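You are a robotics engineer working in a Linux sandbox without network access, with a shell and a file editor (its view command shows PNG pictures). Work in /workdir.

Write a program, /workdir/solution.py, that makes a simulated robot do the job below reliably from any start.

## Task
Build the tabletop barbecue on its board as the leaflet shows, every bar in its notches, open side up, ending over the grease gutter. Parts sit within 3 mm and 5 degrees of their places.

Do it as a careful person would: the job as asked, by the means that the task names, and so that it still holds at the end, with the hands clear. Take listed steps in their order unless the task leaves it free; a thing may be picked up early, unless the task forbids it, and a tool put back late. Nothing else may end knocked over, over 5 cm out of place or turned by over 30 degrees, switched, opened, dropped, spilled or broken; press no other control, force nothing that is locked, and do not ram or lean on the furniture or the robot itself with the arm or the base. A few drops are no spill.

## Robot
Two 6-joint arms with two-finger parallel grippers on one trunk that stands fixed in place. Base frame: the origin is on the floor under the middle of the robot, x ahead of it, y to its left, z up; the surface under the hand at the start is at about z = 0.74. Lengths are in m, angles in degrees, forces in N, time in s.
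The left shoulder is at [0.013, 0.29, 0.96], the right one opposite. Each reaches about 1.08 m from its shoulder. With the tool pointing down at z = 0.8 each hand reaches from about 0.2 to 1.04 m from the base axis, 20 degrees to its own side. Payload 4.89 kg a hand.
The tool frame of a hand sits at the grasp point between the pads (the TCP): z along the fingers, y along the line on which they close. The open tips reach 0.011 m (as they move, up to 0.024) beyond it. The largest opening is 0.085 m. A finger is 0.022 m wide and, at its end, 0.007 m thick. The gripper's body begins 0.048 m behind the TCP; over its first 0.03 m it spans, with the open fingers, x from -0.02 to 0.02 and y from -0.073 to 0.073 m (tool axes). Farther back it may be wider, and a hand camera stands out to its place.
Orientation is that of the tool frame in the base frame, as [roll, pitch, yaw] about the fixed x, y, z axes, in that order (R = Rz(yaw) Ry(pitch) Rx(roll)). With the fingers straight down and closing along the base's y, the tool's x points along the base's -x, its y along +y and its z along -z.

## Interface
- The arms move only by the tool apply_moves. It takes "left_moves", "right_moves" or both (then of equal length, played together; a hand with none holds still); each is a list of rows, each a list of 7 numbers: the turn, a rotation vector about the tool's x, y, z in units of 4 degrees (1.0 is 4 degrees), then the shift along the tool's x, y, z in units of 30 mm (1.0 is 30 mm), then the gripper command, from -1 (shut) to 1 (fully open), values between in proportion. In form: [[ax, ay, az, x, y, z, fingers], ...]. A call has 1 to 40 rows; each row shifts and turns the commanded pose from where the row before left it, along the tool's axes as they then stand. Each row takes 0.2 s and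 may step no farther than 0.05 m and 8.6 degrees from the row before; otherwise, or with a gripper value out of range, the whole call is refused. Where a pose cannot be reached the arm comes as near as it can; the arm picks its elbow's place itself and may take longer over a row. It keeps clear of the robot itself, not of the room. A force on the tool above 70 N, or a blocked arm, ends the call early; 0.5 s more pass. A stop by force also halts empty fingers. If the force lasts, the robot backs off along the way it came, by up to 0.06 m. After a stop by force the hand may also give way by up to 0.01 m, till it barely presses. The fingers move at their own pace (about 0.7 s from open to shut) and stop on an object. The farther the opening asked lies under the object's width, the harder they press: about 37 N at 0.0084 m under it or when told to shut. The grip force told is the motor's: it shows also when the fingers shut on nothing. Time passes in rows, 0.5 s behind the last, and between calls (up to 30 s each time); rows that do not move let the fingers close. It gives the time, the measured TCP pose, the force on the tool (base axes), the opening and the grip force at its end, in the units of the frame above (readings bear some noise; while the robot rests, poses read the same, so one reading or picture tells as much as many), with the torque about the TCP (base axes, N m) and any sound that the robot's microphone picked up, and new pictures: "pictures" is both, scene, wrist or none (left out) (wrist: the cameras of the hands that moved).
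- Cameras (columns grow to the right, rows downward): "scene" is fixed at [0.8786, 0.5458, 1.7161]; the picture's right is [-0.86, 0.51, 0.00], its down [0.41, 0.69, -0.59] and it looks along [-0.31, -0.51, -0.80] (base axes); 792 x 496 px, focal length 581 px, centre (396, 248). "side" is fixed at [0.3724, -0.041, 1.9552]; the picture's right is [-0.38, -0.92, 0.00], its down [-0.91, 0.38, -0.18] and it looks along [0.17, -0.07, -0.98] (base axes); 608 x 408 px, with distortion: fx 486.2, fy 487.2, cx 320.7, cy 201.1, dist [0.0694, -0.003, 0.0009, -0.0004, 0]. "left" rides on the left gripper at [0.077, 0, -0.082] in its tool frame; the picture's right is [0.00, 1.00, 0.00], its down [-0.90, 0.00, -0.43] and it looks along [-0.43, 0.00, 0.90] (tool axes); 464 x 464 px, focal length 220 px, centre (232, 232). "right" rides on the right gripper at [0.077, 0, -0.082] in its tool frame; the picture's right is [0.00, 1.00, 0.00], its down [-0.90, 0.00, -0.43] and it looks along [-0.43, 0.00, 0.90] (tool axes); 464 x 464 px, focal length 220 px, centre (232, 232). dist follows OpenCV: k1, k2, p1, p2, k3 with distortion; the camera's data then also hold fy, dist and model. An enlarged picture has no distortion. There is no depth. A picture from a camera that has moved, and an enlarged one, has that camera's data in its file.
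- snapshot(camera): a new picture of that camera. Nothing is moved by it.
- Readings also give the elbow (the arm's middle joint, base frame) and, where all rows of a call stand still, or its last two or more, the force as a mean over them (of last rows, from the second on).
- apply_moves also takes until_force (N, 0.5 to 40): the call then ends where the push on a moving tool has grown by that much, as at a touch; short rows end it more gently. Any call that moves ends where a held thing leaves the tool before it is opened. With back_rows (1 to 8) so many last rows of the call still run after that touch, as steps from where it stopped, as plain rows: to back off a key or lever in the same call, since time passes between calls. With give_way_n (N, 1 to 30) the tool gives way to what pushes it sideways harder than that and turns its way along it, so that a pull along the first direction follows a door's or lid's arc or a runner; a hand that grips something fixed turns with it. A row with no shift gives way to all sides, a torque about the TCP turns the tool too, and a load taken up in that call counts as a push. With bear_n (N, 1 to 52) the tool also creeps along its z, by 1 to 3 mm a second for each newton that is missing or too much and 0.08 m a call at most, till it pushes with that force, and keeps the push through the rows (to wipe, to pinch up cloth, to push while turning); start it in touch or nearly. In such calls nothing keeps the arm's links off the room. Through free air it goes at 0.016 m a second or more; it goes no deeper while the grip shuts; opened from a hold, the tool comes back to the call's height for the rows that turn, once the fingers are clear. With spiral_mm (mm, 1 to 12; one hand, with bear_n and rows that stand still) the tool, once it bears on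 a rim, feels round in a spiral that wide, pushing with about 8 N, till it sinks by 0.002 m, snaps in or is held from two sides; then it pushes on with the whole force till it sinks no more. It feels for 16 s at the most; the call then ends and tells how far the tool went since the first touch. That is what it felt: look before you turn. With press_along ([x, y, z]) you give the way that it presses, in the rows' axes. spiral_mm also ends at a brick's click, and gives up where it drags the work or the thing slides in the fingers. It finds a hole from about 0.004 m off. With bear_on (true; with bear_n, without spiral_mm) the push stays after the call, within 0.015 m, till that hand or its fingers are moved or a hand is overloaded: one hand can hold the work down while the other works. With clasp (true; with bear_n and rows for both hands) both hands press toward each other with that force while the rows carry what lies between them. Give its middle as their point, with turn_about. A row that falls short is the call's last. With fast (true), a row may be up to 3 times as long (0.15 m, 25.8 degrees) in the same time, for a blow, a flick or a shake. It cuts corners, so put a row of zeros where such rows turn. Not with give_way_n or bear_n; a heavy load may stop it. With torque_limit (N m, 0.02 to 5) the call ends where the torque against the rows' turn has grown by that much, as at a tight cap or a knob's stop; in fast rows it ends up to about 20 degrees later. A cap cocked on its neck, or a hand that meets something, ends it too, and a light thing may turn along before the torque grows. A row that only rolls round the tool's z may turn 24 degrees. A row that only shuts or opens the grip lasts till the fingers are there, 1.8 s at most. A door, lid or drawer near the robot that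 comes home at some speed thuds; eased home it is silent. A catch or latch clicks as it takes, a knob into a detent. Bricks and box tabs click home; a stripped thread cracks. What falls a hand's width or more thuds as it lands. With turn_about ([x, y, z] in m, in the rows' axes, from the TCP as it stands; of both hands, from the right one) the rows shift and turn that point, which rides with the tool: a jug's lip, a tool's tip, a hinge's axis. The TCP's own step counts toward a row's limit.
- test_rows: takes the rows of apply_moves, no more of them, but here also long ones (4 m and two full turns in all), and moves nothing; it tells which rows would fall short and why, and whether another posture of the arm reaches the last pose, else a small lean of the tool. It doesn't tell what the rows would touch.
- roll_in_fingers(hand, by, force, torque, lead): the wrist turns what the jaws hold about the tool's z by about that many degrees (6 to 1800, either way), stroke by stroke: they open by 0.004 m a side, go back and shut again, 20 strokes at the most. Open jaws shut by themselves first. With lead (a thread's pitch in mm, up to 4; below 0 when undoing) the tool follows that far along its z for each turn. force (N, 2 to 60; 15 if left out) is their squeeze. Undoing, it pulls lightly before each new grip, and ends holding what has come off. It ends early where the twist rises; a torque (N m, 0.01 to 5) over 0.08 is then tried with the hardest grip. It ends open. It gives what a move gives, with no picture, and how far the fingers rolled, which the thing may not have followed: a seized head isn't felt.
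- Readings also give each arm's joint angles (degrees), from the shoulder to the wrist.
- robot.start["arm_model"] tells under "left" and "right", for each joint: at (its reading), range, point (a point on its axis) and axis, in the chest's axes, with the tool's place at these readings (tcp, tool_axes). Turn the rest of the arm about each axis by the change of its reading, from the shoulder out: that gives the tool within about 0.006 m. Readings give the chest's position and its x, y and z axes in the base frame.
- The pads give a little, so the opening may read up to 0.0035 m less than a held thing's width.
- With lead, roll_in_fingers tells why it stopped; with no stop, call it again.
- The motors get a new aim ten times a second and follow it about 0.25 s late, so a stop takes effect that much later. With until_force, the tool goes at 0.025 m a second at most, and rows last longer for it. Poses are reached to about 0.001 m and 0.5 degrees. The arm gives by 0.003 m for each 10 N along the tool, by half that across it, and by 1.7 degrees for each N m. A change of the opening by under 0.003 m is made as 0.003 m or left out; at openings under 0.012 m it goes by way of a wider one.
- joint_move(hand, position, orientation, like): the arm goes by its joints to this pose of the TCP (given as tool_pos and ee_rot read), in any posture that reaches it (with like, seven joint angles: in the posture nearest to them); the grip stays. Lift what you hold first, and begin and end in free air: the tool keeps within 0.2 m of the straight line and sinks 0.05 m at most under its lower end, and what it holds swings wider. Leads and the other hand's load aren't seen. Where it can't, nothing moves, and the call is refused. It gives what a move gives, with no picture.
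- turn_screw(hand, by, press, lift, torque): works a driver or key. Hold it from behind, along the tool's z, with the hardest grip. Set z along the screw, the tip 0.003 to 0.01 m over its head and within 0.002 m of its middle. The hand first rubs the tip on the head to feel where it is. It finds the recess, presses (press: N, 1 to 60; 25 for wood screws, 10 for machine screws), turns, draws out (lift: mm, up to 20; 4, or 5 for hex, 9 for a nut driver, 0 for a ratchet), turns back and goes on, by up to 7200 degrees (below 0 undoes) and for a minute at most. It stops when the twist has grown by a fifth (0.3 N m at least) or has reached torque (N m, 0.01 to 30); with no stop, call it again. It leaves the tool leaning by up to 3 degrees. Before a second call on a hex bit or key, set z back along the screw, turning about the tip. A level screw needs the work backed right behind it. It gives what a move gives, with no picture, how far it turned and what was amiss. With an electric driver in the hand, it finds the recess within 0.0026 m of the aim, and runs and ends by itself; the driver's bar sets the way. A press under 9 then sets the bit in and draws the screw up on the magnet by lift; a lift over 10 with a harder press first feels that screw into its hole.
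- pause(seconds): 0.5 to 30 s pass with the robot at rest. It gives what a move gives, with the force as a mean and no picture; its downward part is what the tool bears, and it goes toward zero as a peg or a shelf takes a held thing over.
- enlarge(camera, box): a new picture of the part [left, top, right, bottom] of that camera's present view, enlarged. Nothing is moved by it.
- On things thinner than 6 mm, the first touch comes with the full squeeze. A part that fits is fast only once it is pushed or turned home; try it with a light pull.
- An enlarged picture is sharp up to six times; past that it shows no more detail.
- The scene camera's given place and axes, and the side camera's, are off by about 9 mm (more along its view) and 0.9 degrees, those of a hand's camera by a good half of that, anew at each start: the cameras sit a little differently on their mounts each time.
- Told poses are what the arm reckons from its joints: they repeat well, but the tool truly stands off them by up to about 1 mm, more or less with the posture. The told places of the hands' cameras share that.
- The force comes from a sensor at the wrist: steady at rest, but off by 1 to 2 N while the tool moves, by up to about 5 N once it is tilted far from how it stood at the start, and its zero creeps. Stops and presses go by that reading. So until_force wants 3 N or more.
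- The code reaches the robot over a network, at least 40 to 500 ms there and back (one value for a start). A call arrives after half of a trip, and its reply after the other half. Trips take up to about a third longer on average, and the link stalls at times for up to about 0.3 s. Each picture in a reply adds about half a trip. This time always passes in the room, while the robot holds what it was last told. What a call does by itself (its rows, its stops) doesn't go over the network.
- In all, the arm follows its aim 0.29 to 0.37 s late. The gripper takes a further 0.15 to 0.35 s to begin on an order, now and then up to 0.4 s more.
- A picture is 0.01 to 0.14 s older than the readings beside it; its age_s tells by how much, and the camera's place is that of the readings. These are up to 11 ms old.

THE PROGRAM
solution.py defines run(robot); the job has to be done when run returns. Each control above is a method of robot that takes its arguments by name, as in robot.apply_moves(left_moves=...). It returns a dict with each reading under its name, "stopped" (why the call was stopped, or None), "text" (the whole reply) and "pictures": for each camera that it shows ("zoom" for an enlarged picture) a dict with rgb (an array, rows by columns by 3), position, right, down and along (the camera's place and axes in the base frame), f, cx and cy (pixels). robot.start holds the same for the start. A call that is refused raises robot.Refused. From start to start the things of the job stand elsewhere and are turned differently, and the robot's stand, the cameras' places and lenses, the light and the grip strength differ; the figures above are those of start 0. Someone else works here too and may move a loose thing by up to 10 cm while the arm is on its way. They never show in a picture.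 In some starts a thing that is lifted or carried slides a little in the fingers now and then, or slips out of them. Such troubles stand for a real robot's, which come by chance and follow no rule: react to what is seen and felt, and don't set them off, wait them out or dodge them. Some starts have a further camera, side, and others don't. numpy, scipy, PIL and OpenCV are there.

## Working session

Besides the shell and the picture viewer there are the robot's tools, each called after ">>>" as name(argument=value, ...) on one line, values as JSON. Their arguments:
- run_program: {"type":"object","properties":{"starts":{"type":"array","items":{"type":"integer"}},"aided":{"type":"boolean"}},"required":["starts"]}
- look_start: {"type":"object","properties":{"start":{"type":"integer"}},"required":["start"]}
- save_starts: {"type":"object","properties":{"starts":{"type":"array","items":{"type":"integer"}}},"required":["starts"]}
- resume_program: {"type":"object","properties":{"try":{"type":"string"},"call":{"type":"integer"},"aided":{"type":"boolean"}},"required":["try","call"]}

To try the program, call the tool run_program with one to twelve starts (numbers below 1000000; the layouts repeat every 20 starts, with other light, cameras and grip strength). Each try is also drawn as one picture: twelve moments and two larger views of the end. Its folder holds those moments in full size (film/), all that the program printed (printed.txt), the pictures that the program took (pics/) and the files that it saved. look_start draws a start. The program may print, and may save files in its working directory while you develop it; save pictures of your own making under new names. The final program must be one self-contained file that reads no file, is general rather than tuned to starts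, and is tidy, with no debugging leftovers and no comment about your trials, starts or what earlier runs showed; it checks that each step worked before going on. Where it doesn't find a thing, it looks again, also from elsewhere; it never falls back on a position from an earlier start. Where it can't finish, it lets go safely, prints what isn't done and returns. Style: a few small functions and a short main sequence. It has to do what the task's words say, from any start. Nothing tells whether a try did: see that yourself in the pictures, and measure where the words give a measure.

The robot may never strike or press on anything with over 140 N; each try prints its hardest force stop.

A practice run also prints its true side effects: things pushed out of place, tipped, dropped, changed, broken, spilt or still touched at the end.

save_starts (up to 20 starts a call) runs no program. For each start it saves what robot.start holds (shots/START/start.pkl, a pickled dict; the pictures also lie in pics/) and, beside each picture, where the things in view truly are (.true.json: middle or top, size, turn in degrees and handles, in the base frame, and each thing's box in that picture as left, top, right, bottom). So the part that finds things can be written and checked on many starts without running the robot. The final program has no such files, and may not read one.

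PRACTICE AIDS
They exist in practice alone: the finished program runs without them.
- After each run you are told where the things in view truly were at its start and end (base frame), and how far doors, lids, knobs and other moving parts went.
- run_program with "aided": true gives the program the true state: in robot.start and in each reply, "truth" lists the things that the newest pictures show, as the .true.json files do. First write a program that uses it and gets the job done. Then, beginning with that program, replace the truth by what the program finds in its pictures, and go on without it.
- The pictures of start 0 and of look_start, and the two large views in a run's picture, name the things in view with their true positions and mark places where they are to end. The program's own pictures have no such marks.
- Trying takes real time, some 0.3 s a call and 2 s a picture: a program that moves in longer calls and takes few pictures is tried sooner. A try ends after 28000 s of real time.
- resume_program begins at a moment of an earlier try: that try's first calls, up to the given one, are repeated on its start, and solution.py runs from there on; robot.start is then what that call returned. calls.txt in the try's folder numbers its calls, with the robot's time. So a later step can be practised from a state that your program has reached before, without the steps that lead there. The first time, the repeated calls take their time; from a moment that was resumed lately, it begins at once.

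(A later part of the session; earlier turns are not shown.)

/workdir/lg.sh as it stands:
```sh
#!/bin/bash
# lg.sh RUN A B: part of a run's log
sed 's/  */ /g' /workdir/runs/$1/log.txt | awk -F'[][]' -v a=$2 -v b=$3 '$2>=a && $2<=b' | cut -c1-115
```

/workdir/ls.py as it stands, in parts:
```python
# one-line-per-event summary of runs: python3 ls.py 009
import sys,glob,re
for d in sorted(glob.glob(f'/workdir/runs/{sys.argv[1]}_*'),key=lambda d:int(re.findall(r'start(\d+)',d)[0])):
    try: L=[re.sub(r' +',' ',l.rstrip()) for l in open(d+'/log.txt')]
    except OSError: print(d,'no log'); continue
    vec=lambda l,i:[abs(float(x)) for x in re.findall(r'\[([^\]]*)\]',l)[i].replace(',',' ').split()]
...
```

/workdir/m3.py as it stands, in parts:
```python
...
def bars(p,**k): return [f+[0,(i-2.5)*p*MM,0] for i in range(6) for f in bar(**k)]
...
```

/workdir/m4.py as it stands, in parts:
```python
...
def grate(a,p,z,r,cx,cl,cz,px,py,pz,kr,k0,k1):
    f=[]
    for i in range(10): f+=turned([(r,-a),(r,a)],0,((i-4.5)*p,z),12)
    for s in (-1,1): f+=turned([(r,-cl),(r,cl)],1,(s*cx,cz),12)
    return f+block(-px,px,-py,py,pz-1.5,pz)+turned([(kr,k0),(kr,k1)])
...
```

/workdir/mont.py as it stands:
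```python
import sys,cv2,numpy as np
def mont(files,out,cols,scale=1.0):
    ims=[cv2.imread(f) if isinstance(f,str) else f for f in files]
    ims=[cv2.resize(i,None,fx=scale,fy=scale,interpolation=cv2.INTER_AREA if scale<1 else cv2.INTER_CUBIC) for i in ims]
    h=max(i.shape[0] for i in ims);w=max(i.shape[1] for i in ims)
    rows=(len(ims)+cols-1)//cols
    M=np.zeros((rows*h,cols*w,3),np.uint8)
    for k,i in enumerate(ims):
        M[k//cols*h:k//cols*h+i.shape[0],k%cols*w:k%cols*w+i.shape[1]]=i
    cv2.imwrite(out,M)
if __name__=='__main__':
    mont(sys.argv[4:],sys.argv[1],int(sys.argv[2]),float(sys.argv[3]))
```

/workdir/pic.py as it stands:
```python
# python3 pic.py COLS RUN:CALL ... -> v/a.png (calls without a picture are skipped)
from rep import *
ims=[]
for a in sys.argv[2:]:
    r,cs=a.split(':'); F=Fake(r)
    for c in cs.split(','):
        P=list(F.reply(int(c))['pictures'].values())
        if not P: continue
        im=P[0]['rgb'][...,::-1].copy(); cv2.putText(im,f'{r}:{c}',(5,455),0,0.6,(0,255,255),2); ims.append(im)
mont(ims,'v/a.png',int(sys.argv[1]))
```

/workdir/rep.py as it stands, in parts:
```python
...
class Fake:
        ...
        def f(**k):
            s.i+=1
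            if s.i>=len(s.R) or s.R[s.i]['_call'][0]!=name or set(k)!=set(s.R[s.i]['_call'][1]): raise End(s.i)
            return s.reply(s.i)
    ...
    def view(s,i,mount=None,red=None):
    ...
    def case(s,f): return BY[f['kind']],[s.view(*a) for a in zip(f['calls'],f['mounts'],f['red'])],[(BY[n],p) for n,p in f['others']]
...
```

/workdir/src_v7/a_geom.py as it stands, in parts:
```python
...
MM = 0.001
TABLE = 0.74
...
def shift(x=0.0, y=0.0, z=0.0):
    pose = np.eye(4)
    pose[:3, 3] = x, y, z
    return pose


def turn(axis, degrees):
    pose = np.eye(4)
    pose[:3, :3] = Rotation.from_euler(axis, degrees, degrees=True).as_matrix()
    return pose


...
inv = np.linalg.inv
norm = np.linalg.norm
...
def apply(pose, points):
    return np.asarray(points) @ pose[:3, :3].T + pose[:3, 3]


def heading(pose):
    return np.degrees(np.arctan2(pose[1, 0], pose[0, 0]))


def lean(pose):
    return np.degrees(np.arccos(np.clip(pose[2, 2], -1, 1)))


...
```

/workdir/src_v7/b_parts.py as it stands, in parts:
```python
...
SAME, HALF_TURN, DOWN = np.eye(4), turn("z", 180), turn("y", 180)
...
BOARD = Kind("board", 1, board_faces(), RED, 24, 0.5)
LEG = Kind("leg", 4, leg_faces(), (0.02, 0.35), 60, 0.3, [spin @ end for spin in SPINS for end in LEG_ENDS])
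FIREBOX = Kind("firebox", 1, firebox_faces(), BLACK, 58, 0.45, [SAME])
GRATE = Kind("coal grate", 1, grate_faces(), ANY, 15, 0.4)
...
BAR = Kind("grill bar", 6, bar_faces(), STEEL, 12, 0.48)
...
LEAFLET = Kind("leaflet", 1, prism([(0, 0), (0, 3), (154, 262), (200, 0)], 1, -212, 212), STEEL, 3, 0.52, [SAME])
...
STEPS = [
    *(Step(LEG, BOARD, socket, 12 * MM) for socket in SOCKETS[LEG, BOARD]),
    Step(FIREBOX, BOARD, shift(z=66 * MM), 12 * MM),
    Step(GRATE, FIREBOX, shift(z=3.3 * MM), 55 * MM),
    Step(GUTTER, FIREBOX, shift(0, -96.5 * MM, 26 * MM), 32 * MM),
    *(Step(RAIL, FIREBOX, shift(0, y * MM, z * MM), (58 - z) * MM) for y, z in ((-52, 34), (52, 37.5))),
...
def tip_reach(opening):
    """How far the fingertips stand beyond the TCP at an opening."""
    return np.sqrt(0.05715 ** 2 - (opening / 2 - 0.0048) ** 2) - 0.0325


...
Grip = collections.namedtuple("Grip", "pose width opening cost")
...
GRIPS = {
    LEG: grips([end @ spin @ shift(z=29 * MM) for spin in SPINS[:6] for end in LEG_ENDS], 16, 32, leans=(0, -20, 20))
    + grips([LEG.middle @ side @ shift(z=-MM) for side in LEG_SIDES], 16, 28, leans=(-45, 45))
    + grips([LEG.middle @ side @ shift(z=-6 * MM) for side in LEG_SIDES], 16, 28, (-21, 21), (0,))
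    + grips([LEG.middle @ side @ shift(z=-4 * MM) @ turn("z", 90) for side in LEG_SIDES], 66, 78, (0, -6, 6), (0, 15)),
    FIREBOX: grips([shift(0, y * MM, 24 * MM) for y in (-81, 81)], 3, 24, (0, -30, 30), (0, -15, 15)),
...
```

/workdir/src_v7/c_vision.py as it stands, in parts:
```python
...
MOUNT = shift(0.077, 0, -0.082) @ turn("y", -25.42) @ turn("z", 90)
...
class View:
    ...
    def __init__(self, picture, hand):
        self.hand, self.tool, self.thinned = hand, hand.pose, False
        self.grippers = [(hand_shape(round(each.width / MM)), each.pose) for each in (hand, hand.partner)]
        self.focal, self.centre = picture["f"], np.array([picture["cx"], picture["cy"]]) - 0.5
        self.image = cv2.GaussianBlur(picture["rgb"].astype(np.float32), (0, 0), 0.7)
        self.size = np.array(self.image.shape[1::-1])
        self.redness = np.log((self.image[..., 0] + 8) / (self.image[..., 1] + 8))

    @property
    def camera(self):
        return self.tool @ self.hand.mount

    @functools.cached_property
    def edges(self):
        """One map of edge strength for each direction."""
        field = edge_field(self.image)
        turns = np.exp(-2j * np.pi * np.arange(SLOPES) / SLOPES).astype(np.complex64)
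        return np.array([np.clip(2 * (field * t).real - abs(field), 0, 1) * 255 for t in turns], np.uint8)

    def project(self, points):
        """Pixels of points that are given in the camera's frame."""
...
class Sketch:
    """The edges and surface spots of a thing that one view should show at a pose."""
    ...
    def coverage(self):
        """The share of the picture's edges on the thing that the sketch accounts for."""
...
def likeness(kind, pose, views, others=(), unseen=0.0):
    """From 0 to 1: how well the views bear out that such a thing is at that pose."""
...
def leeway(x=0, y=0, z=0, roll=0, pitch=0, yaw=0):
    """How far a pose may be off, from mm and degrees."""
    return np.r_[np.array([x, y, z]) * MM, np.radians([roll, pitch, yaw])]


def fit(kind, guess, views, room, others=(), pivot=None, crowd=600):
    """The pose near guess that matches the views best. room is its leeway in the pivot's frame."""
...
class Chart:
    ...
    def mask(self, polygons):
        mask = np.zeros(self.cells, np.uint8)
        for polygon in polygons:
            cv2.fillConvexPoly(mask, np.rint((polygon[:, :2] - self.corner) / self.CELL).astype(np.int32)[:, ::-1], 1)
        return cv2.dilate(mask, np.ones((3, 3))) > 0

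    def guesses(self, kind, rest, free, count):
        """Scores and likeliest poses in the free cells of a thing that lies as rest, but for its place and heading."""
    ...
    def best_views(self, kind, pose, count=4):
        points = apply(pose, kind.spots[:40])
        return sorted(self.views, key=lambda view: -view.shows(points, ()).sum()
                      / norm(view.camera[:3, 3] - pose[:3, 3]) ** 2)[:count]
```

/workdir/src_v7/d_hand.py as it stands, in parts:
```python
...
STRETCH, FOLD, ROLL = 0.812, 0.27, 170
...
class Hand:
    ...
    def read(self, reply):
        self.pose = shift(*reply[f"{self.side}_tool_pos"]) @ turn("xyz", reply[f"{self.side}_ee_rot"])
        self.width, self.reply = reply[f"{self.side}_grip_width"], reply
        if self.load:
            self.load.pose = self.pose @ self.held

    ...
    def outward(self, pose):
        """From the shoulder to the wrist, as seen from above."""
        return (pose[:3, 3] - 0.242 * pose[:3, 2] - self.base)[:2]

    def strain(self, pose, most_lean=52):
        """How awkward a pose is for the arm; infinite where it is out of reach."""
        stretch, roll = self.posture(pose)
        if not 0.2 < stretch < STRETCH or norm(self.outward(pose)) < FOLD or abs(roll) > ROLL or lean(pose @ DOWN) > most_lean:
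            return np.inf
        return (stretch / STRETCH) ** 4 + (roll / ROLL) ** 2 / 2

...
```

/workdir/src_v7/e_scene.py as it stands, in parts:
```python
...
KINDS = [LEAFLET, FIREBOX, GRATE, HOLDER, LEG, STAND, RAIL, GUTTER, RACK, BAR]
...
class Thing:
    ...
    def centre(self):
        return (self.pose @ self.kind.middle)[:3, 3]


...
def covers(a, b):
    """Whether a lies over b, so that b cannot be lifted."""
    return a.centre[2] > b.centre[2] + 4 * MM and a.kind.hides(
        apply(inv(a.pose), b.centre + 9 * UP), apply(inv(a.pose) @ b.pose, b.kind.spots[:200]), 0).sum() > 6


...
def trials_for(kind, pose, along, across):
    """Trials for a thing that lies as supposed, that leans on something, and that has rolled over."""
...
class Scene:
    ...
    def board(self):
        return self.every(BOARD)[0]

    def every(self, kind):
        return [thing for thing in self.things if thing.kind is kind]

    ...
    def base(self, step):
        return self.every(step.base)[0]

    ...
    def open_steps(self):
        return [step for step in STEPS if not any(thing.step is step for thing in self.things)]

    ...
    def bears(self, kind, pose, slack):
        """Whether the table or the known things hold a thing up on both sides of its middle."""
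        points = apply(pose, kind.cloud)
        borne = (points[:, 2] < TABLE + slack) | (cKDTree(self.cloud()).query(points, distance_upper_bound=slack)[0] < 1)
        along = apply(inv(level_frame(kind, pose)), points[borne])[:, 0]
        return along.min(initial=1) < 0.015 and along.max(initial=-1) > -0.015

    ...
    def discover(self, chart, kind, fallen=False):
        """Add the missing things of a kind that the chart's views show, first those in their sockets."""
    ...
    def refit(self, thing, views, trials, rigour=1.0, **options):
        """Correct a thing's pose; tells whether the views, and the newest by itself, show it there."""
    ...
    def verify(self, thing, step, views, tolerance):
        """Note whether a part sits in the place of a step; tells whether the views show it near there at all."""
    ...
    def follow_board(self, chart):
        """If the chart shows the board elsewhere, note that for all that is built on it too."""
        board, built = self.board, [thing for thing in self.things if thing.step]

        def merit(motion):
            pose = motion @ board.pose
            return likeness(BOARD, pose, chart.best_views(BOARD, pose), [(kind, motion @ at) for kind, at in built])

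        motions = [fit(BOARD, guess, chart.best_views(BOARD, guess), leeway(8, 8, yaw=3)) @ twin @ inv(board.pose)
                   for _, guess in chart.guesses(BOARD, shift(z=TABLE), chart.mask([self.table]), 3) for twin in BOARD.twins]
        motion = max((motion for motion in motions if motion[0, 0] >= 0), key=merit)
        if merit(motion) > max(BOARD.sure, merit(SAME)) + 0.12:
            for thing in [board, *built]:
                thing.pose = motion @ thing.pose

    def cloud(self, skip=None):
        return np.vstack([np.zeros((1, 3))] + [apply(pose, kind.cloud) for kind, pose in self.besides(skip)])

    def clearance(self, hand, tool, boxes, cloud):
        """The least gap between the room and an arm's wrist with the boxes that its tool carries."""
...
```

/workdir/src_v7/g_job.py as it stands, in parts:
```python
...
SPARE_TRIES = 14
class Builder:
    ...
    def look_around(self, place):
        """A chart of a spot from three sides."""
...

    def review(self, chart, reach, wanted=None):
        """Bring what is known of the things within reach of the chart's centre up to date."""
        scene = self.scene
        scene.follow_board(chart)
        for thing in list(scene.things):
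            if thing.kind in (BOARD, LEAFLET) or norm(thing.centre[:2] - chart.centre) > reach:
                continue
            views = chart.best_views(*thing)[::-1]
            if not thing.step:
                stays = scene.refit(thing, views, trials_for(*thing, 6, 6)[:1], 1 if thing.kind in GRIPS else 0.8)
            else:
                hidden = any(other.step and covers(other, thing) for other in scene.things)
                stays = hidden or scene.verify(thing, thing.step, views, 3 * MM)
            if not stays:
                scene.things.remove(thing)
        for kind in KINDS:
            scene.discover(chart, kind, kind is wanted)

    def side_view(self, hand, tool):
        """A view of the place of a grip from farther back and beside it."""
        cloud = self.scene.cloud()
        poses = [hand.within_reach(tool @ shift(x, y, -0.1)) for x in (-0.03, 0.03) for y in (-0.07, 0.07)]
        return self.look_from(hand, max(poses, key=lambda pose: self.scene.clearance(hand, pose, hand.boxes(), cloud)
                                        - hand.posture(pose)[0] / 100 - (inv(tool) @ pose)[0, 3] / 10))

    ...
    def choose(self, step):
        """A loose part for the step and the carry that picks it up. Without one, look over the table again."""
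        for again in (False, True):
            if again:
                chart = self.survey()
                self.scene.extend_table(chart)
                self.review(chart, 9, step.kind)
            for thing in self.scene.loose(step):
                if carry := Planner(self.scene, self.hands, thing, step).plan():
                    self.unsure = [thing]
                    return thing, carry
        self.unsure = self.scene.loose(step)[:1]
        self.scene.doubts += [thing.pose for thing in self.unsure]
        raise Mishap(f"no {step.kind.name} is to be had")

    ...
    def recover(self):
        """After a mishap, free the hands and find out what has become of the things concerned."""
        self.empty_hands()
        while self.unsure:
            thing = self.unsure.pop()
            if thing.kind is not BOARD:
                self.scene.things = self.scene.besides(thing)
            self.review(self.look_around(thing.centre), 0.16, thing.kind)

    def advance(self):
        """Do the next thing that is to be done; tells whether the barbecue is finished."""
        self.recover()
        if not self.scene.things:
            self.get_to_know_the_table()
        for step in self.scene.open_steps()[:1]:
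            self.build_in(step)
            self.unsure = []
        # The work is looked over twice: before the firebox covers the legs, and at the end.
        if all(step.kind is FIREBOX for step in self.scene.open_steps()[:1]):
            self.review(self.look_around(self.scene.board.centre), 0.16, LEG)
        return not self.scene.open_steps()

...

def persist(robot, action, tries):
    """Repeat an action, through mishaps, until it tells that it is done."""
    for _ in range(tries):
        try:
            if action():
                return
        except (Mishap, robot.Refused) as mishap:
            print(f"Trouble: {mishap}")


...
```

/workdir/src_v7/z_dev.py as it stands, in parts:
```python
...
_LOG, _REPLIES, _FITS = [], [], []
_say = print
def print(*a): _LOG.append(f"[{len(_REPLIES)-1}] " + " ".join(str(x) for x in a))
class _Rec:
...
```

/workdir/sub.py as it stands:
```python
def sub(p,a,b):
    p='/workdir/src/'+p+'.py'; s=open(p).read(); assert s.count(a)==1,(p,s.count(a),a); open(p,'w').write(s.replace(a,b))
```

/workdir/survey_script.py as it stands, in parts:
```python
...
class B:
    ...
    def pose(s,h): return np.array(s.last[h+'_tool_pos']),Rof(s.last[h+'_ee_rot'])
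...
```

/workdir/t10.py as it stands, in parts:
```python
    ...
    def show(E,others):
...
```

```bash
cd /workdir && cat > t38.py <<'EOF'
from rep import *
from builtins import print
F=Fake(sys.argv[1]); a,b=map(int,sys.argv[2:4])
g=[f for f in F.F if f['kind']=='coal grate' and 'pose' in f and f['o'].get('pivot') is None][-1]
box=[p for n,p in g['others'] if n=='firebox'][0]
for i in range(a,b):
    r=F.R[i]; n,k=r['_call']; h='left' if 'left_moves' in k else 'right'
    if n!='apply_moves': continue
    s='%d %s t%.0f %s F%s w%.1f %s'%(i,h[0],r['time'],(apply(inv(box),r[h+'_tool_pos'])*1000).round(1),r[h+'_contact_force'],r[h+'_grip_width']*1000,'STOP' if r['stopped'] else '')
    if r['pictures']:
        v=F.view(i); O=[(FIREBOX,box)]
        p=fit(GRATE,g['pose'],[v],leeway(3,3,yaw=2),O); q=fit(FIREBOX,box,[v],leeway(2,2,yaw=1),[])
        if likeness(GRATE,p,[v],O)>.45: s+='  grate(%.1f %.1f %.1f) box(%.1f %.1f)'%(*(inv(box)@p)[:2,3]*1000,(heading(inv(box)@p)+90)%180-90,*(inv(box)@q)[:2,3]*1000)
    print(s)
EOF
python3 t38.py 018_start75 172 216; echo; python3 t38.py 018_start79 192 222
```

```text
172 r t566 [-470.9  -67.8   24.1] F[0.5, -0.6, 0.2] w4.1 
173 r t571 [  0.2 -50.  135.4] F[0.6, -1.0, -0.3] w4.1   grate(0.3 1.0 0.7) box(-0.1 1.0)
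174 l t575 [ 50.  189.9 280.5] F[0.0, -1.2, 1.0] w84.8 
176 r t580 [ -0.2 -51.6  98.1] F[0.6, 0.0, 0.1] w4.1   grate(0.3 1.0 0.7) box(-0.6 0.5)
178 r t584 [ -0.3 -51.6  72. ] F[-0.1, -0.9, 1.0] w4.1 
179 r t587 [ -0.1 -51.3  66.7] F[0.0, -0.5, 1.2] w4.1 STOP
180 r t588 [  0.  -51.3  66.7] F[0.1, -0.5, 1.4] w20.1 
181 r t590 [ -0.4 -51.6 111.6] F[0.4, -0.7, 1.0] w20.1   grate(0.2 0.9 0.6) box(-0.2 1.3)
182 l t595 [568.7 136.6 233.8] F[-0.4, 0.2, 1.0] w84.8 
183 r t598 [ 29.6  18.9 166.8] F[1.0, -1.0, 0.5] w20.1   grate(-0.0 0.5 0.5) box(-0.4 1.0)
184 r t603 [-440.1  -93.2   79.3] F[0.3, -1.5, 1.0] w20.1 
185 r t606 [-514.3  -75.8   23.9] F[0.3, -1.0, 1.0] w20.1 
186 r t610 [-514.1  -75.5  -21.1] F[0.3, -0.6, 0.9] w20.1 
187 r t612 [-514.1  -75.5  -21. ] F[0.0, -0.5, 1.0] w4.1 
188 r t615 [-514.8  -75.8   24.2] F[0.2, -1.0, -0.8] w4.1 
189 r t620 [  1.2  50.6 138.9] F[0.9, -1.3, 0.2] w4.1   grate(0.1 -0.1 0.5) box(-0.1 1.4)
190 l t624 [155.1 134.7 250.3] F[-1.1, 0.0, 1.4] w84.8 
192 r t628 [ -1.   52.4 103.9] F[0.2, -0.6, 0.1] w4.1   grate(0.3 -0.2 0.6) box(-0.6 1.5)
194 r t632 [ 0.  52.9 81.7] F[0.1, -0.6, 0.4] w4.1 
195 r t635 [ 0.1 53.1 77.5] F[0.5, -0.4, 1.4] w4.1 STOP
196 r t636 [ 0.1 53.1 77.5] F[0.6, -0.6, 1.1] w20.1 
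197 r t638 [ -0.4  53.8 122.5] F[0.4, -0.5, -0.2] w20.1   grate(0.3 0.0 0.6) box(0.0 1.6)
198 l t642 [568.7 137.2 234.1] F[-0.3, 0.5, 0.9] w84.8 
199 r t645 [ 29.8 122.2 178.1] F[0.2, -1.2, 0.4] w20.1   grate(0.3 -0.4 0.4) box(-0.0 0.5)
200 r t648 [ 29.8 122.1 178.1] F[-0.1, -1.0, 1.0] w26.0 
201 r t652 [-259.6 -114.3   78.2] F[-0.2, -0.3, 0.8] w26.0 
202 r t654 [-190.5  -83.4   23.5] F[-0.2, -1.5, 1.2] w26.0 
203 r t660 [-191.7  -83.1  -21.3] F[-0.2, -0.5, 1.4] w26.0 
204 r t661 [-191.7  -83.1  -21.1] F[0.4, -0.5, 1.5] w20.1 
205 r t664 [-191.7  -83.    24. ] F[0.3, -0.4, -1.0] w20.1 
206 r t667 [-90.5  -7.4 164.5] F[0.7, -1.5, 0.3] w20.1   grate(0.3 -0.0 0.6) box(0.6 1.6)
207 l t671 [150.4  45.6 299.5] F[-0.7, 0.1, 1.0] w84.8 
209 r t677 [-90.1  -7.9 108.4] F[-0.4, -0.7, 0.1] w20.1   grate(0.2 -0.0 0.5) box(-0.6 1.8)
211 r t680 [-90.4  -8.  101.7] F[0.1, -1.0, 0.5] w20.1 
212 r t684 [-90.1  -7.6  95.6] F[0.2, -0.8, 1.0] w20.1 STOP
213 r t685 [-90.1  -7.6  95.7] F[0.1, -0.6, 0.9] w26.0 
214 r t687 [-90.3  -9.  140.4] F[0.0, -0.8, 0.5] w26.0   grate(0.5 -0.3 0.5) box(-0.2 1.5)
215 l t691 [568.2 136.6 233.7] F[-0.2, 1.1, 1.0] w84.8 

192 r t596 [-77.4 565.5 -19.9] F[0.0, 0.8, 0.9] w4.1 
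193 r t599 [-77.1 565.4  24.2] F[-0.6, 0.4, -0.8] w4.1 
194 r t604 [ -0.2  51.7 141.8] F[-0.9, 0.3, 0.1] w4.1   grate(0.4 0.1 0.0) box(-1.1 0.5)
195 l t608 [  53.  -188.4  285.7] F[-0.2, -0.3, -1.1] w84.7 
197 r t612 [-0.7 52.5 98.1] F[0.2, 0.0, 0.2] w4.1   grate(0.2 0.2 -0.3) box(-1.6 1.2)
199 r t616 [-0.6 51.9 77.5] F[-0.2, 0.6, -0.4] w4.1 
200 r t619 [-0.5 52.1 71.8] F[-0.4, 0.2, 1.0] w4.1 STOP
201 r t621 [-0.5 52.  71.8] F[0.0, 0.3, 0.4] w20.0 
202 r t623 [ -0.3  52.  116.6] F[-0.4, 0.7, 0.4] w20.0   grate(0.1 -0.0 -0.1) box(-1.4 1.0)
203 l t627 [ 135.9 -558.6  233.8] F[-0.5, 0.2, -0.2] w84.7 
204 r t629 [-29.  121.8 172.5] F[-0.9, 0.2, -0.5] w20.0   grate(0.2 -0.3 -0.1) box(-1.5 0.2)
205 r t632 [-29.  121.7 172.5] F[-0.8, 0.3, -0.4] w25.9 
206 r t635 [-75.5 265.1  78.4] F[-0.9, 0.2, 0.7] w25.9 
207 r t637 [-35.3 199.7  24. ] F[0.3, 0.2, 0.7] w25.9 
208 r t642 [-35.8 200.3 -21.6] F[-0.2, 0.2, 1.1] w25.9 
209 r t644 [-35.8 200.3 -21.6] F[0.1, 0.4, 1.1] w20.0 
210 r t647 [-35.2 200.4  23.1] F[-1.2, 0.1, -0.6] w20.0 
211 r t651 [-90.2  -9.1 164. ] F[0.0, 0.3, 0.2] w20.0   grate(1.4 -0.2 0.1) box(-1.3 0.8)
212 l t655 [ 128.7 -123.1  302.4] F[0.1, -0.4, -0.7] w84.7 
214 r t660 [-90.3  -8.7 110.8] F[-0.2, 0.3, -0.5] w20.0   grate(1.5 -0.7 -0.0) box(-1.4 0.5)
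216 r t663 [-90.7  -8.8 102.2] F[0.2, 0.8, 0.3] w20.0 
217 r t667 [-90.8  -9.1  95.3] F[-1.1, 0.6, 4.0] w20.0 
218 r t669 [-90.8  -9.1  95.3] F[-0.6, 0.5, 0.8] w26.3 
219 r t671 [-91.1 -10.5 138.8] F[-0.3, 0.0, -0.2] w26.3   grate(1.6 -0.3 0.1) box(-1.8 0.8)
220 l t676 [ 134.6 -558.6  234.4] F[0.0, 0.7, 0.1] w84.7 
221 r t678 [-20.9 -42.3 194.1] F[-0.8, -0.1, 0.4] w26.3   grate(0.8 0.0 0.1) box(-0.7 0.7)
```

```bash
cd /workdir && cat > t39.py <<'EOF'
# final review residuals of the bars with and without refitting the firebox in the same views
from rep import *
from builtins import print
for d in sorted(sum((glob.glob('runs/'+g) for g in sys.argv[1:]),[])):
    F=Fake(d[5:]); L=[f for f in F.F if len(f['calls'])==3 and f['kind']=='grill bar' and 'pose' in f]
    if not L: continue
    L=[f for f in L if set(f['calls'])==set(L[-1]['calls'])]
    k,V,O=F.case(L[-1]); O=O+[(k,L[-1]['pose'])]; box=[p for kk,p in O if kk is FIREBOX][0]; O=[o for o in O if o[0] is not FIREBOX]
    s=d[5:8]+'/'+d[14:]
    for b in (box,fit(FIREBOX,box,V,leeway(.4,.4,yaw=.2),O,crowd=0),fit(FIREBOX,box,V,leeway(3,3,yaw=1),O)):
        e=np.array([min((apply(inv(b)@f['pose'],BAR.middle[:3,3])-(st.seat@BAR.middle)[:3,3] for st in STEPS[9:]),key=norm) for f in L])*1000
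        s+=' | %4.1f %4.1f max %.1f L%.2f'%(*e.mean(0)[:2],norm(e,axis=1).max(),likeness(FIREBOX,b,V,O))
    print(s,flush=True)
EOF
python3 t39.py '018*' > /tmp/o1 & python3 t39.py '017*' > /tmp/o2; wait; cat /tmp/o1 /tmp/o2
```

```text
018/72 | -0.4  0.1 max 1.3 L0.58 | -0.4  0.0 max 1.3 L0.58 | -0.8 -0.2 max 1.8 L0.58
018/73 | -0.8 -0.2 max 1.3 L0.61 | -0.7 -0.1 max 1.2 L0.60 | -0.3  0.6 max 1.3 L0.62
018/74 | -0.7 -0.3 max 1.5 L0.56 | -0.7 -0.2 max 1.6 L0.56 | -0.8  0.5 max 2.0 L0.59
018/75 | -0.4 -0.8 max 1.6 L0.52 | -0.3 -0.7 max 1.5 L0.53 | -0.0  0.5 max 1.2 L0.57
018/76 |  0.2  0.8 max 1.5 L0.64 |  0.2  0.7 max 1.4 L0.64 |  0.4  0.7 max 1.5 L0.63
018/77 | -0.0  0.1 max 1.0 L0.62 |  0.0 -0.0 max 1.0 L0.62 | -0.3 -0.7 max 1.6 L0.61
018/78 | -1.1  0.2 max 1.4 L0.63 | -1.0  0.3 max 1.3 L0.63 | -0.8  0.6 max 1.2 L0.63
018/79 |  0.6  0.0 max 1.3 L0.59 |  0.5  0.2 max 1.3 L0.60 |  0.0  0.3 max 1.0 L0.62
018/80 | -0.2 -0.9 max 1.4 L0.61 | -0.1 -1.0 max 1.5 L0.62 | -0.2 -1.2 max 1.8 L0.63
018/81 | -2.0  0.4 max 2.5 L0.41 | -1.8  0.4 max 2.3 L0.43 |  0.1  0.0 max 0.6 L0.56
018/82 | -0.6 -0.2 max 1.3 L0.57 | -0.6 -0.2 max 1.2 L0.58 | -0.3 -0.3 max 1.2 L0.59
018/83 | -0.7 -0.3 max 1.2 L0.60 | -0.8 -0.2 max 1.3 L0.60 | -1.2 -0.1 max 1.7 L0.59
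017/43 | -0.2  0.2 max 1.3 L0.55 | -0.3  0.3 max 1.4 L0.56 | -0.9  0.6 max 1.6 L0.58
017/60 | -0.5 -0.3 max 1.1 L0.59 | -0.3 -0.3 max 0.9 L0.60 |  0.3 -0.9 max 1.5 L0.61
017/62 | -0.1  0.0 max 1.0 L0.62 | -0.1  0.0 max 1.0 L0.63 | -0.1 -0.0 max 0.9 L0.61
017/63 | -1.3  0.2 max 1.9 L0.63 | -1.2  0.1 max 1.8 L0.62 | -0.8  0.1 max 1.5 L0.63
017/64 | -0.3 -0.2 max 1.4 L0.60 | -0.4 -0.2 max 1.4 L0.60 |  0.4 -0.2 max 1.7 L0.57
017/65 | -1.6  1.1 max 2.5 L0.55 | -1.4  0.9 max 2.2 L0.55 | -0.7  0.2 max 1.4 L0.58
017/66 | -0.3 -0.2 max 0.9 L0.57 | -0.4 -0.3 max 1.0 L0.58 |  0.4 -0.6 max 1.2 L0.53
017/67 | -1.1  0.1 max 2.4 L0.61 | -1.0  0.1 max 2.4 L0.62 | -0.3  0.6 max 2.7 L0.66
017/68 | -0.8 -0.3 max 1.3 L0.57 | -0.8 -0.1 max 1.1 L0.59 | -0.2  0.9 max 1.5 L0.63
017/70 | -1.2 -0.3 max 1.8 L0.57 | -1.1 -0.3 max 1.7 L0.58 | -0.4 -0.3 max 1.1 L0.59
017/71 | -0.5 -0.3 max 0.9 L0.63 | -0.4 -0.2 max 0.8 L0.63 | -0.5  0.4 max 1.0 L0.64
```

```bash
cd /workdir && python3 - <<'EOF'
from sub import sub
s=open('src/g_job.py').read()
a=s.index('    def review(self'); b=s.index('    def side_view(')
sub('g_job', s[a:b], '')
sub('g_job','''                self.review(chart, 9, step.kind)''','''                self.scene.review(chart, step.kind, np.inf)''')
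sub('g_job','''self.review(self.look_around(thing.centre), 0.16, thing.kind)''','''self.scene.review(self.look_around(thing.centre), thing.kind)''')
sub('g_job','''self.review(self.look_around(self.scene.board.centre), 0.16, LEG)''','''self.scene.review(self.look_around(self.scene.board.centre), LEG)''')
sub('e_scene','''    def cloud(self, skip=None):''','''    def confirm(self, thing, views):
        """Correct the pose of a known thing; tells whether it is still there, as far as the views can show."""
        if not thing.step:
            return self.refit(thing, views, trials_for(*thing, 6, 6)[:1], 1 if thing.kind in GRIPS else 0.8)
        if any(other.step.base is thing.kind for other in self.built):
            self.refit(thing, views, [(thing.pose, leeway(2.5, 2.5, yaw=1), 0)])
            return True
        return any(covers(other, thing) for other in self.built) or self.verify(thing, thing.step, views, 3 * MM)

    def review(self, chart, wanted, reach=0.16):
        """Bring the things within reach of the chart's centre up to date. The wanted kind may have fallen."""
        self.follow_board(chart)
        for thing in list(self.things):
            if thing.kind in (BOARD, LEAFLET) or norm(thing.centre[:2] - chart.centre) > reach:
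                continue
            if not self.confirm(thing, chart.best_views(*thing)[::-1]):
                self.things.remove(thing)
        for kind in KINDS:
            self.discover(chart, kind, kind is wanted)

    def cloud(self, skip=None):''')
sub('e_scene','''    def every(self, kind):''','''    @property
    def built(self):
        return [thing for thing in self.things if thing.step]

    def every(self, kind):''')
sub('e_scene','''board, built = self.board, [thing for thing in self.things if thing.step]''','''board, built = self.board, self.built''')
s=open('src/g_job.py').read()
a=s.index('def persist(')
sub('g_job', s[a:], '''def persist(action, tries):
    """Repeat an action until it tells that it is done. Whatever goes wrong costs one try."""
    for _ in range(tries):
        try:
            if action():
                return
        except Exception as trouble:
            print(f"Trouble: {trouble}")


def run(robot):
    builder = Builder(robot)
    persist(builder.advance, len(STEPS) + SPARE_TRIES)
    persist(builder.stand_back, 3)
    missing = [step.kind.name for step in builder.scene.open_steps()]
    print("Not done: " + ", ".join(missing) if missing else "The barbecue is built.")
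''')
sub('z_dev','''def print(*a): _LOG.append(f"[{len(_REPLIES)-1}] " + " ".join(str(x) for x in a))''','''import sys
def print(*a):
    if sys.exc_info()[0] not in (None, Mishap): a += ('CRASH', traceback.format_exc())
    _LOG.append(f"[{len(_REPLIES)-1}] " + " ".join(str(x) for x in a))''')
EOF
awk 'length>120{print FILENAME":"FNR": "length": "$0}' src/[a-g]_*.py; python3 -m pyflakes --version 2>&1 | head -1
```

```text
src/b_parts.py:200: 124:     return [Grip(frame @ shift(x * MM, 0, 8 * MM) @ turn("y", tilt) @ side @ DOWN @ shift(z=8 * MM - tip_reach(width * MM)),
src/c_vision.py:116: 122:         return np.array([found @ self.weights / self.weights.sum() / 255, (right.sum(1) + 0.5) / (len(self.spots) + 0.5)])
src/c_vision.py:197: 122:         coverage = np.average([s.coverage() for s in sketches], 0, [s.weights.sum() for s in sketches]) if sketches else 1
src/d_hand.py:70: 127:         if not 0.2 < stretch < STRETCH or norm(self.outward(pose)) < FOLD or abs(roll) > ROLL or lean(pose @ DOWN) > most_lean:
src/e_scene.py:98: 121:         return [self.base(step).pose @ step.seat @ twin for twin in (BOARD if step.kind is FIREBOX else step.kind).twins]
src/e_scene.py:114: 133:         guesses = (pose for _, pose in sorted(guesses, key=lambda guess: -guess[0]) if not fallen or self.bears(kind, pose, 12 * MM))
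src/e_scene.py:121: 121:         borne = (points[:, 2] < TABLE + slack) | (cKDTree(self.cloud()).query(points, distance_upper_bound=slack)[0] < 1)
src/e_scene.py:140: 129:             news = likeness(kind, pose, map(unexplained, views), self.things) / (likeness(kind, pose, views, self.things) + 1e-6)
src/e_scene.py:180: 131:         if min(likeness(kind, pose, views, others), 1.3 * likeness(kind, pose, views[-1:], others, unseen=1)) < kind.sure * rigour:
src/e_scene.py:209: 125:                    for _, guess in chart.guesses(BOARD, shift(z=TABLE), chart.mask([self.table]), 3) for twin in BOARD.twins]
src/g_job.py:33: 136:             if height > TABLE + 0.38 or all(self.scene.clearance(hand, pose, boxes, cloud) > (0.035 if far else 0.008) for pose in way):
src/g_job.py:102: 124:             return watcher.strain(pose) + abs(pose[:3, 1] @ hand.pose[:3, 1]) + 8 * norm(pose[:3, 3] - target) - 100 * space
src/g_job.py:105: 141:         post = min((shift(*target - apply(aim @ MOUNT, (0, 0, distance))) @ aim for aim in aims for distance in (0.32, 0.4, 0.48)), key=cost)
python3.13: No module named pyflakes
```

```bash
cd /workdir && python3 - <<'EOF'
from sub import sub
sub('a_geom','import collections\n','''"""Builds the tabletop barbecue: four legs, firebox, coal grate, grease gutter, two rails and six bars.

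The hand cameras survey the table, and each thing is found by fitting a model of its edges to their
pictures. A part is looked at before it is gripped, while it is held and after it is let go, and it is
lowered into its seat by touch. After a mishap the program looks for the part again and repeats the step.
"""

import collections
''')
sub('b_parts','''    return [Grip(frame @ shift(x * MM, 0, 8 * MM) @ turn("y", tilt) @ side @ DOWN @ shift(z=8 * MM - tip_reach(width * MM)),
''','''    tool = DOWN @ shift(z=8 * MM - tip_reach(width * MM))
    return [Grip(frame @ shift(x * MM, 0, 8 * MM) @ turn("y", tilt) @ side @ tool,
''')
sub('b_parts','FALLEN = {\n','# The ways in which a part can come to rest after a fall.\nFALLEN = {\n')
sub('b_parts','SOCKETS = {\n','\n# Where to look first for a thing, relative to another one that is known.\nSOCKETS = {\n')
sub('b_parts','Step = collections',"# The leaflet's steps: a part, what it goes onto, its seat on that, and how far it is lowered into it.\nStep = collections")
sub('c_vision','''        return np.array([found @ self.weights / self.weights.sum() / 255, (right.sum(1) + 0.5) / (len(self.spots) + 0.5)])
''','''        return found @ self.weights / self.weights.sum() / 255, (right.sum(1) + 0.5) / (len(self.spots) + 0.5)
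''')
sub('c_vision','''def support(sketches, poses, slack=0):
    return np.average([s.support(poses, slack) for s in sketches], 0, [s.weights.sum() for s in sketches])
''','''def mean_over(sketches, measure):
    return np.average([measure(sketch) for sketch in sketches], 0, [sketch.weights.sum() for sketch in sketches])


def support(sketches, poses, slack=0):
    return mean_over(sketches, lambda sketch: sketch.support(poses, slack))
''')
sub('c_vision','''np.average([s.coverage() for s in sketches], 0, [s.weights.sum() for s in sketches]) if sketches else 1''','''mean_over(sketches, Sketch.coverage) if sketches else 1''')
sub('d_hand','''        if not 0.2 < stretch < STRETCH or norm(self.outward(pose)) < FOLD or abs(roll) > ROLL or lean(pose @ DOWN) > most_lean:
            return np.inf
''','''        reached = 0.2 < stretch < STRETCH and norm(self.outward(pose)) >= FOLD
        if not reached or abs(roll) > ROLL or lean(pose @ DOWN) > most_lean:
            return np.inf
''')
sub('d_hand','STRETCH, FOLD, ROLL =',"# The wrist's greatest and least distance from the shoulder (m), and the last joint's range (degrees).\nSTRETCH, FOLD, ROLL =")
sub('e_scene','''        return [self.base(step).pose @ step.seat @ twin for twin in (BOARD if step.kind is FIREBOX else step.kind).twins]
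''','''        twins = BOARD.twins if step.kind is FIREBOX else step.kind.twins
        return [self.base(step).pose @ step.seat @ twin for twin in twins]
''')
sub('e_scene','''        guesses = (pose for _, pose in sorted(guesses, key=lambda guess: -guess[0]) if not fallen or self.bears(kind, pose, 12 * MM))
''','''        guesses = (pose for pose in best_first(guesses) if not fallen or self.bears(kind, pose, 12 * MM))
''')
sub('e_scene','''        for _, thing in sorted(finds, key=lambda find: -find[0]):
''','''        for thing in best_first(finds):
''')
sub('e_scene','''def overlap(a, b):''','''def best_first(scored):
    return [item for _, item in sorted(scored, key=lambda pair: -pair[0])]


def overlap(a, b):''')
sub('e_scene','''        borne = (points[:, 2] < TABLE + slack) | (cKDTree(self.cloud()).query(points, distance_upper_bound=slack)[0] < 1)
''','''        gaps = cKDTree(self.cloud()).query(points, distance_upper_bound=slack)[0]
        borne = np.minimum(gaps, points[:, 2] - TABLE) < slack
''')
sub('e_scene','''            news = likeness(kind, pose, map(unexplained, views), self.things) / (likeness(kind, pose, views, self.things) + 1e-6)
''','''            news = likeness(kind, pose, map(unexplained, views), self.things)
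            news /= likeness(kind, pose, views, self.things) + 1e-6
''')
sub('e_scene','''        if min(likeness(kind, pose, views, others), 1.3 * likeness(kind, pose, views[-1:], others, unseen=1)) < kind.sure * rigour:
''','''        overall, newest = likeness(kind, pose, views, others), likeness(kind, pose, views[-1:], others, unseen=1)
        if min(overall, 1.3 * newest) < kind.sure * rigour:
''')
sub('e_scene','''        motions = [fit(BOARD, guess, chart.best_views(BOARD, guess), leeway(8, 8, yaw=3)) @ twin @ inv(board.pose)
                   for _, guess in chart.guesses(BOARD, shift(z=TABLE), chart.mask([self.table]), 3) for twin in BOARD.twins]
''','''        poses = [fit(BOARD, guess, chart.best_views(BOARD, guess), leeway(8, 8, yaw=3))
                 for _, guess in chart.guesses(BOARD, shift(z=TABLE), chart.mask([self.table]), 3)]
        motions = [pose @ twin @ inv(board.pose) for pose in poses for twin in BOARD.twins]
''')
sub('g_job','''            if height > TABLE + 0.38 or all(self.scene.clearance(hand, pose, boxes, cloud) > (0.035 if far else 0.008) for pose in way):
''','''            if height > TABLE + 0.38 or all(self.scene.clearance(hand, pose, boxes, cloud) > margin for pose in way):
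''')
sub('g_job','''        for height in np.arange(0, 0.3, 0.02) + max(''','''        margin = 0.035 if far else 0.008
        for height in np.arange(0, 0.3, 0.02) + max(''')
sub('g_job','''            return watcher.strain(pose) + abs(pose[:3, 1] @ hand.pose[:3, 1]) + 8 * norm(pose[:3, 3] - target) - 100 * space
''','''            end_on = abs(pose[:3, 1] @ hand.pose[:3, 1])
            return watcher.strain(pose) + end_on + 8 * norm(pose[:3, 3] - target) - 100 * space
''')
sub('g_job','''        post = min((shift(*target - apply(aim @ MOUNT, (0, 0, distance))) @ aim for aim in aims for distance in (0.32, 0.4, 0.48)), key=cost)
''','''        post = min((shift(*target - apply(aim @ MOUNT, (0, 0, distance))) @ aim
                    for aim in aims for distance in (0.32, 0.4, 0.48)), key=cost)
''')
sub('g_job','SURVEY = [','# From where each hand looks over the table: x, y to its own side, and tilt.\nSURVEY = [')
sub('g_job','NUDGES = [','# Sideways offsets (mm) for one attempt after another at seating a part.\nNUDGES = [')
sub('g_job','class Builder:\n','class Builder:\n    """Does the job. unsure: the things to look for again if the present step goes wrong."""\n\n')
EOF
awk 'length>120{print FILENAME":"FNR": "length}' src/[a-g]_*.py
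(python3 rep.py 018_start73 > /tmp/r73 2>&1 &) ; python3 rep.py 018_start81 > /tmp/r81 2>&1; sleep 60; for s in 73 81; do echo == $s; diff /tmp/r$s runs/018_start$s/log.txt | cut -c1-120 | head -12; tail -9 /tmp/r$s | cut -c1-120; done
```

```text
== 73
170,182c170,181
< [355]   fit firebox  True [0.71, 0.59, 0.57] [-0.6 -0.8  0. ] [0.  0.  0.3]
< [355]   fit grill bar  True [0.73, 0.68, 0.71] [-0.4 -0.5 -0. ] [ 0.  -0.  -0.7]
< [355] verify grill bar True [-0.5  0.4 -0. ] 0.7
< [355]   fit grill bar  True [0.77, 0.8, 0.72] [-1.  -0.8 -0. ] [ 0.   0.  -0.4]
< [355] verify grill bar True [-0.8  1.   0. ] 0.4
< [355]   fit grill bar  True [0.77, 0.78, 0.79] [-0.4 -0.7 -0. ] [ 0.   0.  -0.3]
< [355] verify grill bar True [-0.7  0.4 -0. ] 0.3
< [355]   fit grill bar  True [0.71, 0.75, 0.76] [-0.6 -0.4 -0. ] [ 0.   0.  -0.4]
< [355] verify grill bar True [-0.4  0.6  0. ] 0.4
< [355]   fit grill bar  True [0.68, 0.74, 0.61] [-0.5  0.1 -0. ] [ 0.   0.  -0.4]
< [355] verify grill bar True [ 0.1  0.5 -0. ] 0.4
[355]   fit grill bar  True [0.77, 0.78, 0.79] [-0.4 -0.7 -0. ] [ 0.   0.  -0.3]
[355] verify grill bar True [-0.7  0.4 -0. ] 0.3
[355]   fit grill bar  True [0.71, 0.75, 0.76] [-0.6 -0.4 -0. ] [ 0.   0.  -0.4]
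[355] verify grill bar True [-0.4  0.6  0. ] 0.4
[355]   fit grill bar  True [0.68, 0.74, 0.61] [-0.5  0.1 -0. ] [ 0.   0.  -0.4]
[355] verify grill bar True [ 0.1  0.5 -0. ] 0.4
[355]   fit grill bar  True [0.85, 0.72, 0.8] [-0.4  0.4 -0. ] [ 0.   0.  -0.5]
[355] verify grill bar True [ 0.4  0.4 -0. ] 0.5
[356] The barbecue is built.
== 81
160,172c160,171
< [310]   fit firebox  True [0.62, 0.52, 0.57] [-2.   0.4 -0. ] [0. 0. 0.]
< [310]   fit grill bar  True [0.7, 0.75, 0.78] [-0.4 -0.3 -0. ] [-0.  -0.   0.3]
< [310] verify grill bar True [-0.3  0.4  0. ] 0.3
< [310]   fit grill bar  True [0.72, 0.79, 0.79] [ 0.6 -0.5  0. ] [ 0.  -0.  -0.2]
< [310] verify grill bar True [-0.5 -0.6  0. ] 0.2
< [310]   fit grill bar  True [0.8, 0.78, 0.78] [0.1 0.1 0. ] [ 0.  -0.  -0.1]
< [310] verify grill bar True [ 0.1 -0.1  0. ] 0.1
< [310]   fit grill bar  True [0.67, 0.69, 0.69] [ 0.4 -0.3 -0. ] [-0.   0.  -0.4]
< [310] verify grill bar True [0.3 0.4 0. ] 0.4
< [310]   fit grill bar  True [0.82, 0.72, 0.69] [-0.1 -0.3  0. ] [-0.   0.  -0.2]
< [310] verify grill bar True [ 0.3 -0.1  0. ] 0.2
[310]   fit grill bar  True [0.8, 0.78, 0.78] [0.1 0.1 0. ] [ 0.  -0.  -0.1]
[310] verify grill bar True [ 0.1 -0.1  0. ] 0.1
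[310]   fit grill bar  True [0.67, 0.69, 0.69] [ 0.4 -0.3 -0. ] [-0.   0.  -0.4]
[310] verify grill bar True [0.3 0.4 0. ] 0.4
[310]   fit grill bar  True [0.82, 0.72, 0.69] [-0.1 -0.3  0. ] [-0.   0.  -0.2]
[310] verify grill bar True [ 0.3 -0.1  0. ] 0.2
[310]   fit grill bar  True [0.66, 0.68, 0.6] [-0.2  0.  -0. ] [ 0.  -0.  -0.1]
[310] verify grill bar True [0.  0.2 0. ] 0.1
[311] The barbecue is built.
```

```bash
cd /workdir && ./lg.sh 018_start73 60 130 | cut -c1-150 | grep -v "grill bar\|rail\|gutter\|rack\|grate"; python3 - <<'EOF'
from rep import *
from builtins import print
F=Fake('018_start73')
for i in range(92,108):
    r=F.R[i]; n,k=r['_call']; h='left' if 'left_moves' in k else 'right'
    if n=='apply_moves': print(i,h,r[h+'_tool_pos'],r[h+'_contact_force'],r[h+'_grip_width'],bool(r['pictures']),(r['stopped'] or '')[:30])
EOF
python3 pic.py 3 018_start73:93,100,101
```

```text
[60] fit leg True [0.52, 0.52] [-0.2 0.3 0. ] [0. 0. 0.]
[64] STOP stopped in row 10 (left hand): the held thing left the tool; the comma [[0.3, 0.3, -0.1]]
[64] Trouble: the leg slipped out of the fingers
[73] found leg [0.562 0.283 0.748] 23 90 0.47
[76] fit leg True [0.5, 0.45] [-0. 0.3 0. ] [0. 0. 0.]
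[82] fit leg HELD True [0.55, 0.52] [ 0.8 -0.3 -0.7] [-0.1 0.3 -0. ]
[84] fit leg HELD True [0.54, 0.53] [ 0.6 -0.2 -0.2] [-0. 0.3 -0. ]
[84] fit board True [0.93, 0.93] [-0.3 -0.1 0. ] [ 0. 0. -0.]
[86] STOP stopped in row 14 (left hand): the force on the tool changed by as muc [[-0.2, -0.2, 0.9]]
[90] fit board True [0.95, 0.85] [0.1 0. 0. ] [ 0. 0. -0.]
[90] fit leg True [0.7, 0.66] [ 0. -0. 0.] [0. 0. 0.]
[90] verify leg True [-0. -0. -0.] 0.0
[90] NOTE plan leg ('left', 0.0, 66, 'regrip')
[93] fit leg True [0.55, 0.6] [ 0. 3.4 -0.4] [-0.7 0. 0. ]
[100] fit leg HELD True [0.52, 0.6] [ 0.2 0. -0.2] [-0. 0. -0.]
[102] Trouble: the fingers did not close on the leg
[107] STOP stopped in row 22 (left hand): the force on the tool changed by as muc [[-0.4, 0.4, 1.5]]
[109] NOTE plan leg ('left', 3.0, 16, 'direct')
[112] fit leg True [0.61, 0.69] [-0. -0.1 -0.1] [ 0.5 -0. -0. ]
[118] fit leg HELD True [0.6, 0.55] [ 0.3 -0.3 -0.4] [0. 0. 0.]
[120] fit leg HELD True [0.7, 0.58] [ 0.4 -0.2 -0.6] [ 0. 0.1 -0. ]
[120] fit board True [0.7, 0.78] [0.3 0.2 0. ] [0. 0. 0.1]
[122] STOP stopped in row 14 (left hand): the force on the tool changed by as muc [[-1.1, -4.3, 1.3]]
[126] fit board True [0.8, 0.66] [-0.1 0.1 0. ] [ 0. 0. -0.]
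[126] fit leg True [0.64, 0.64] [ 1.6 -0.3 0. ] [-0. -0. -0.]
[126] verify leg True [ 0.3 -1.6 0. ] 0.0
92 left [0.6586, 0.2354, 0.8305] [-1.1, 0.4, -0.2] 0.0781 True 
93 left [0.5728, 0.2565, 0.7985] [-0.8, 0.5, 0.4] 0.0781 True 
94 left [0.5632, 0.2803, 0.7585] [-0.7, 1.0, -0.2] 0.0781 False 
95 left [0.5637, 0.2797, 0.761] [-0.7, 0.2, 5.3] 0.0661 False 
96 left [0.5627, 0.2805, 0.803] [-1.0, 0.9, -1.6] 0.0661 False 
97 left [0.5257, 0.0333, 1.0379] [-0.1, -2.1, -2.5] 0.0661 False 
98 right [0.4191, -0.5806, 1.0396] [-0.2, 0.7, 0.3] 0.0325 False 
99 right [0.4197, -0.0401, 1.094] [-0.4, 0.2, 0.7] 0.0325 True 
100 right [0.5104, -0.0236, 1.0702] [-0.8, 0.4, 0.9] 0.0325 True 
101 right [0.5237, 0.0083, 1.0412] [-0.8, -0.2, 1.0] 0.0325 False 
102 right [0.5238, 0.0084, 1.0411] [-0.6, 0.9, 0.8] 0.0196 False 
103 right [0.5238, 0.0084, 1.0411] [-0.8, 0.2, 0.8] 0.0325 False 
104 right [0.5094, -0.0233, 1.07] [-0.5, 0.7, 0.5] 0.0325 False 
105 right [0.4202, -0.5799, 1.0398] [0.1, 0.6, 0.7] 0.0325 False 
106 left [0.633, 0.2447, 0.8186] [-0.6, 0.6, -0.3] 0.0661 False 
107 left [0.6335, 0.2449, 0.7609] [-0.4, 0.4, 1.5] 0.0661 False stopped in row 22 (left hand):
```

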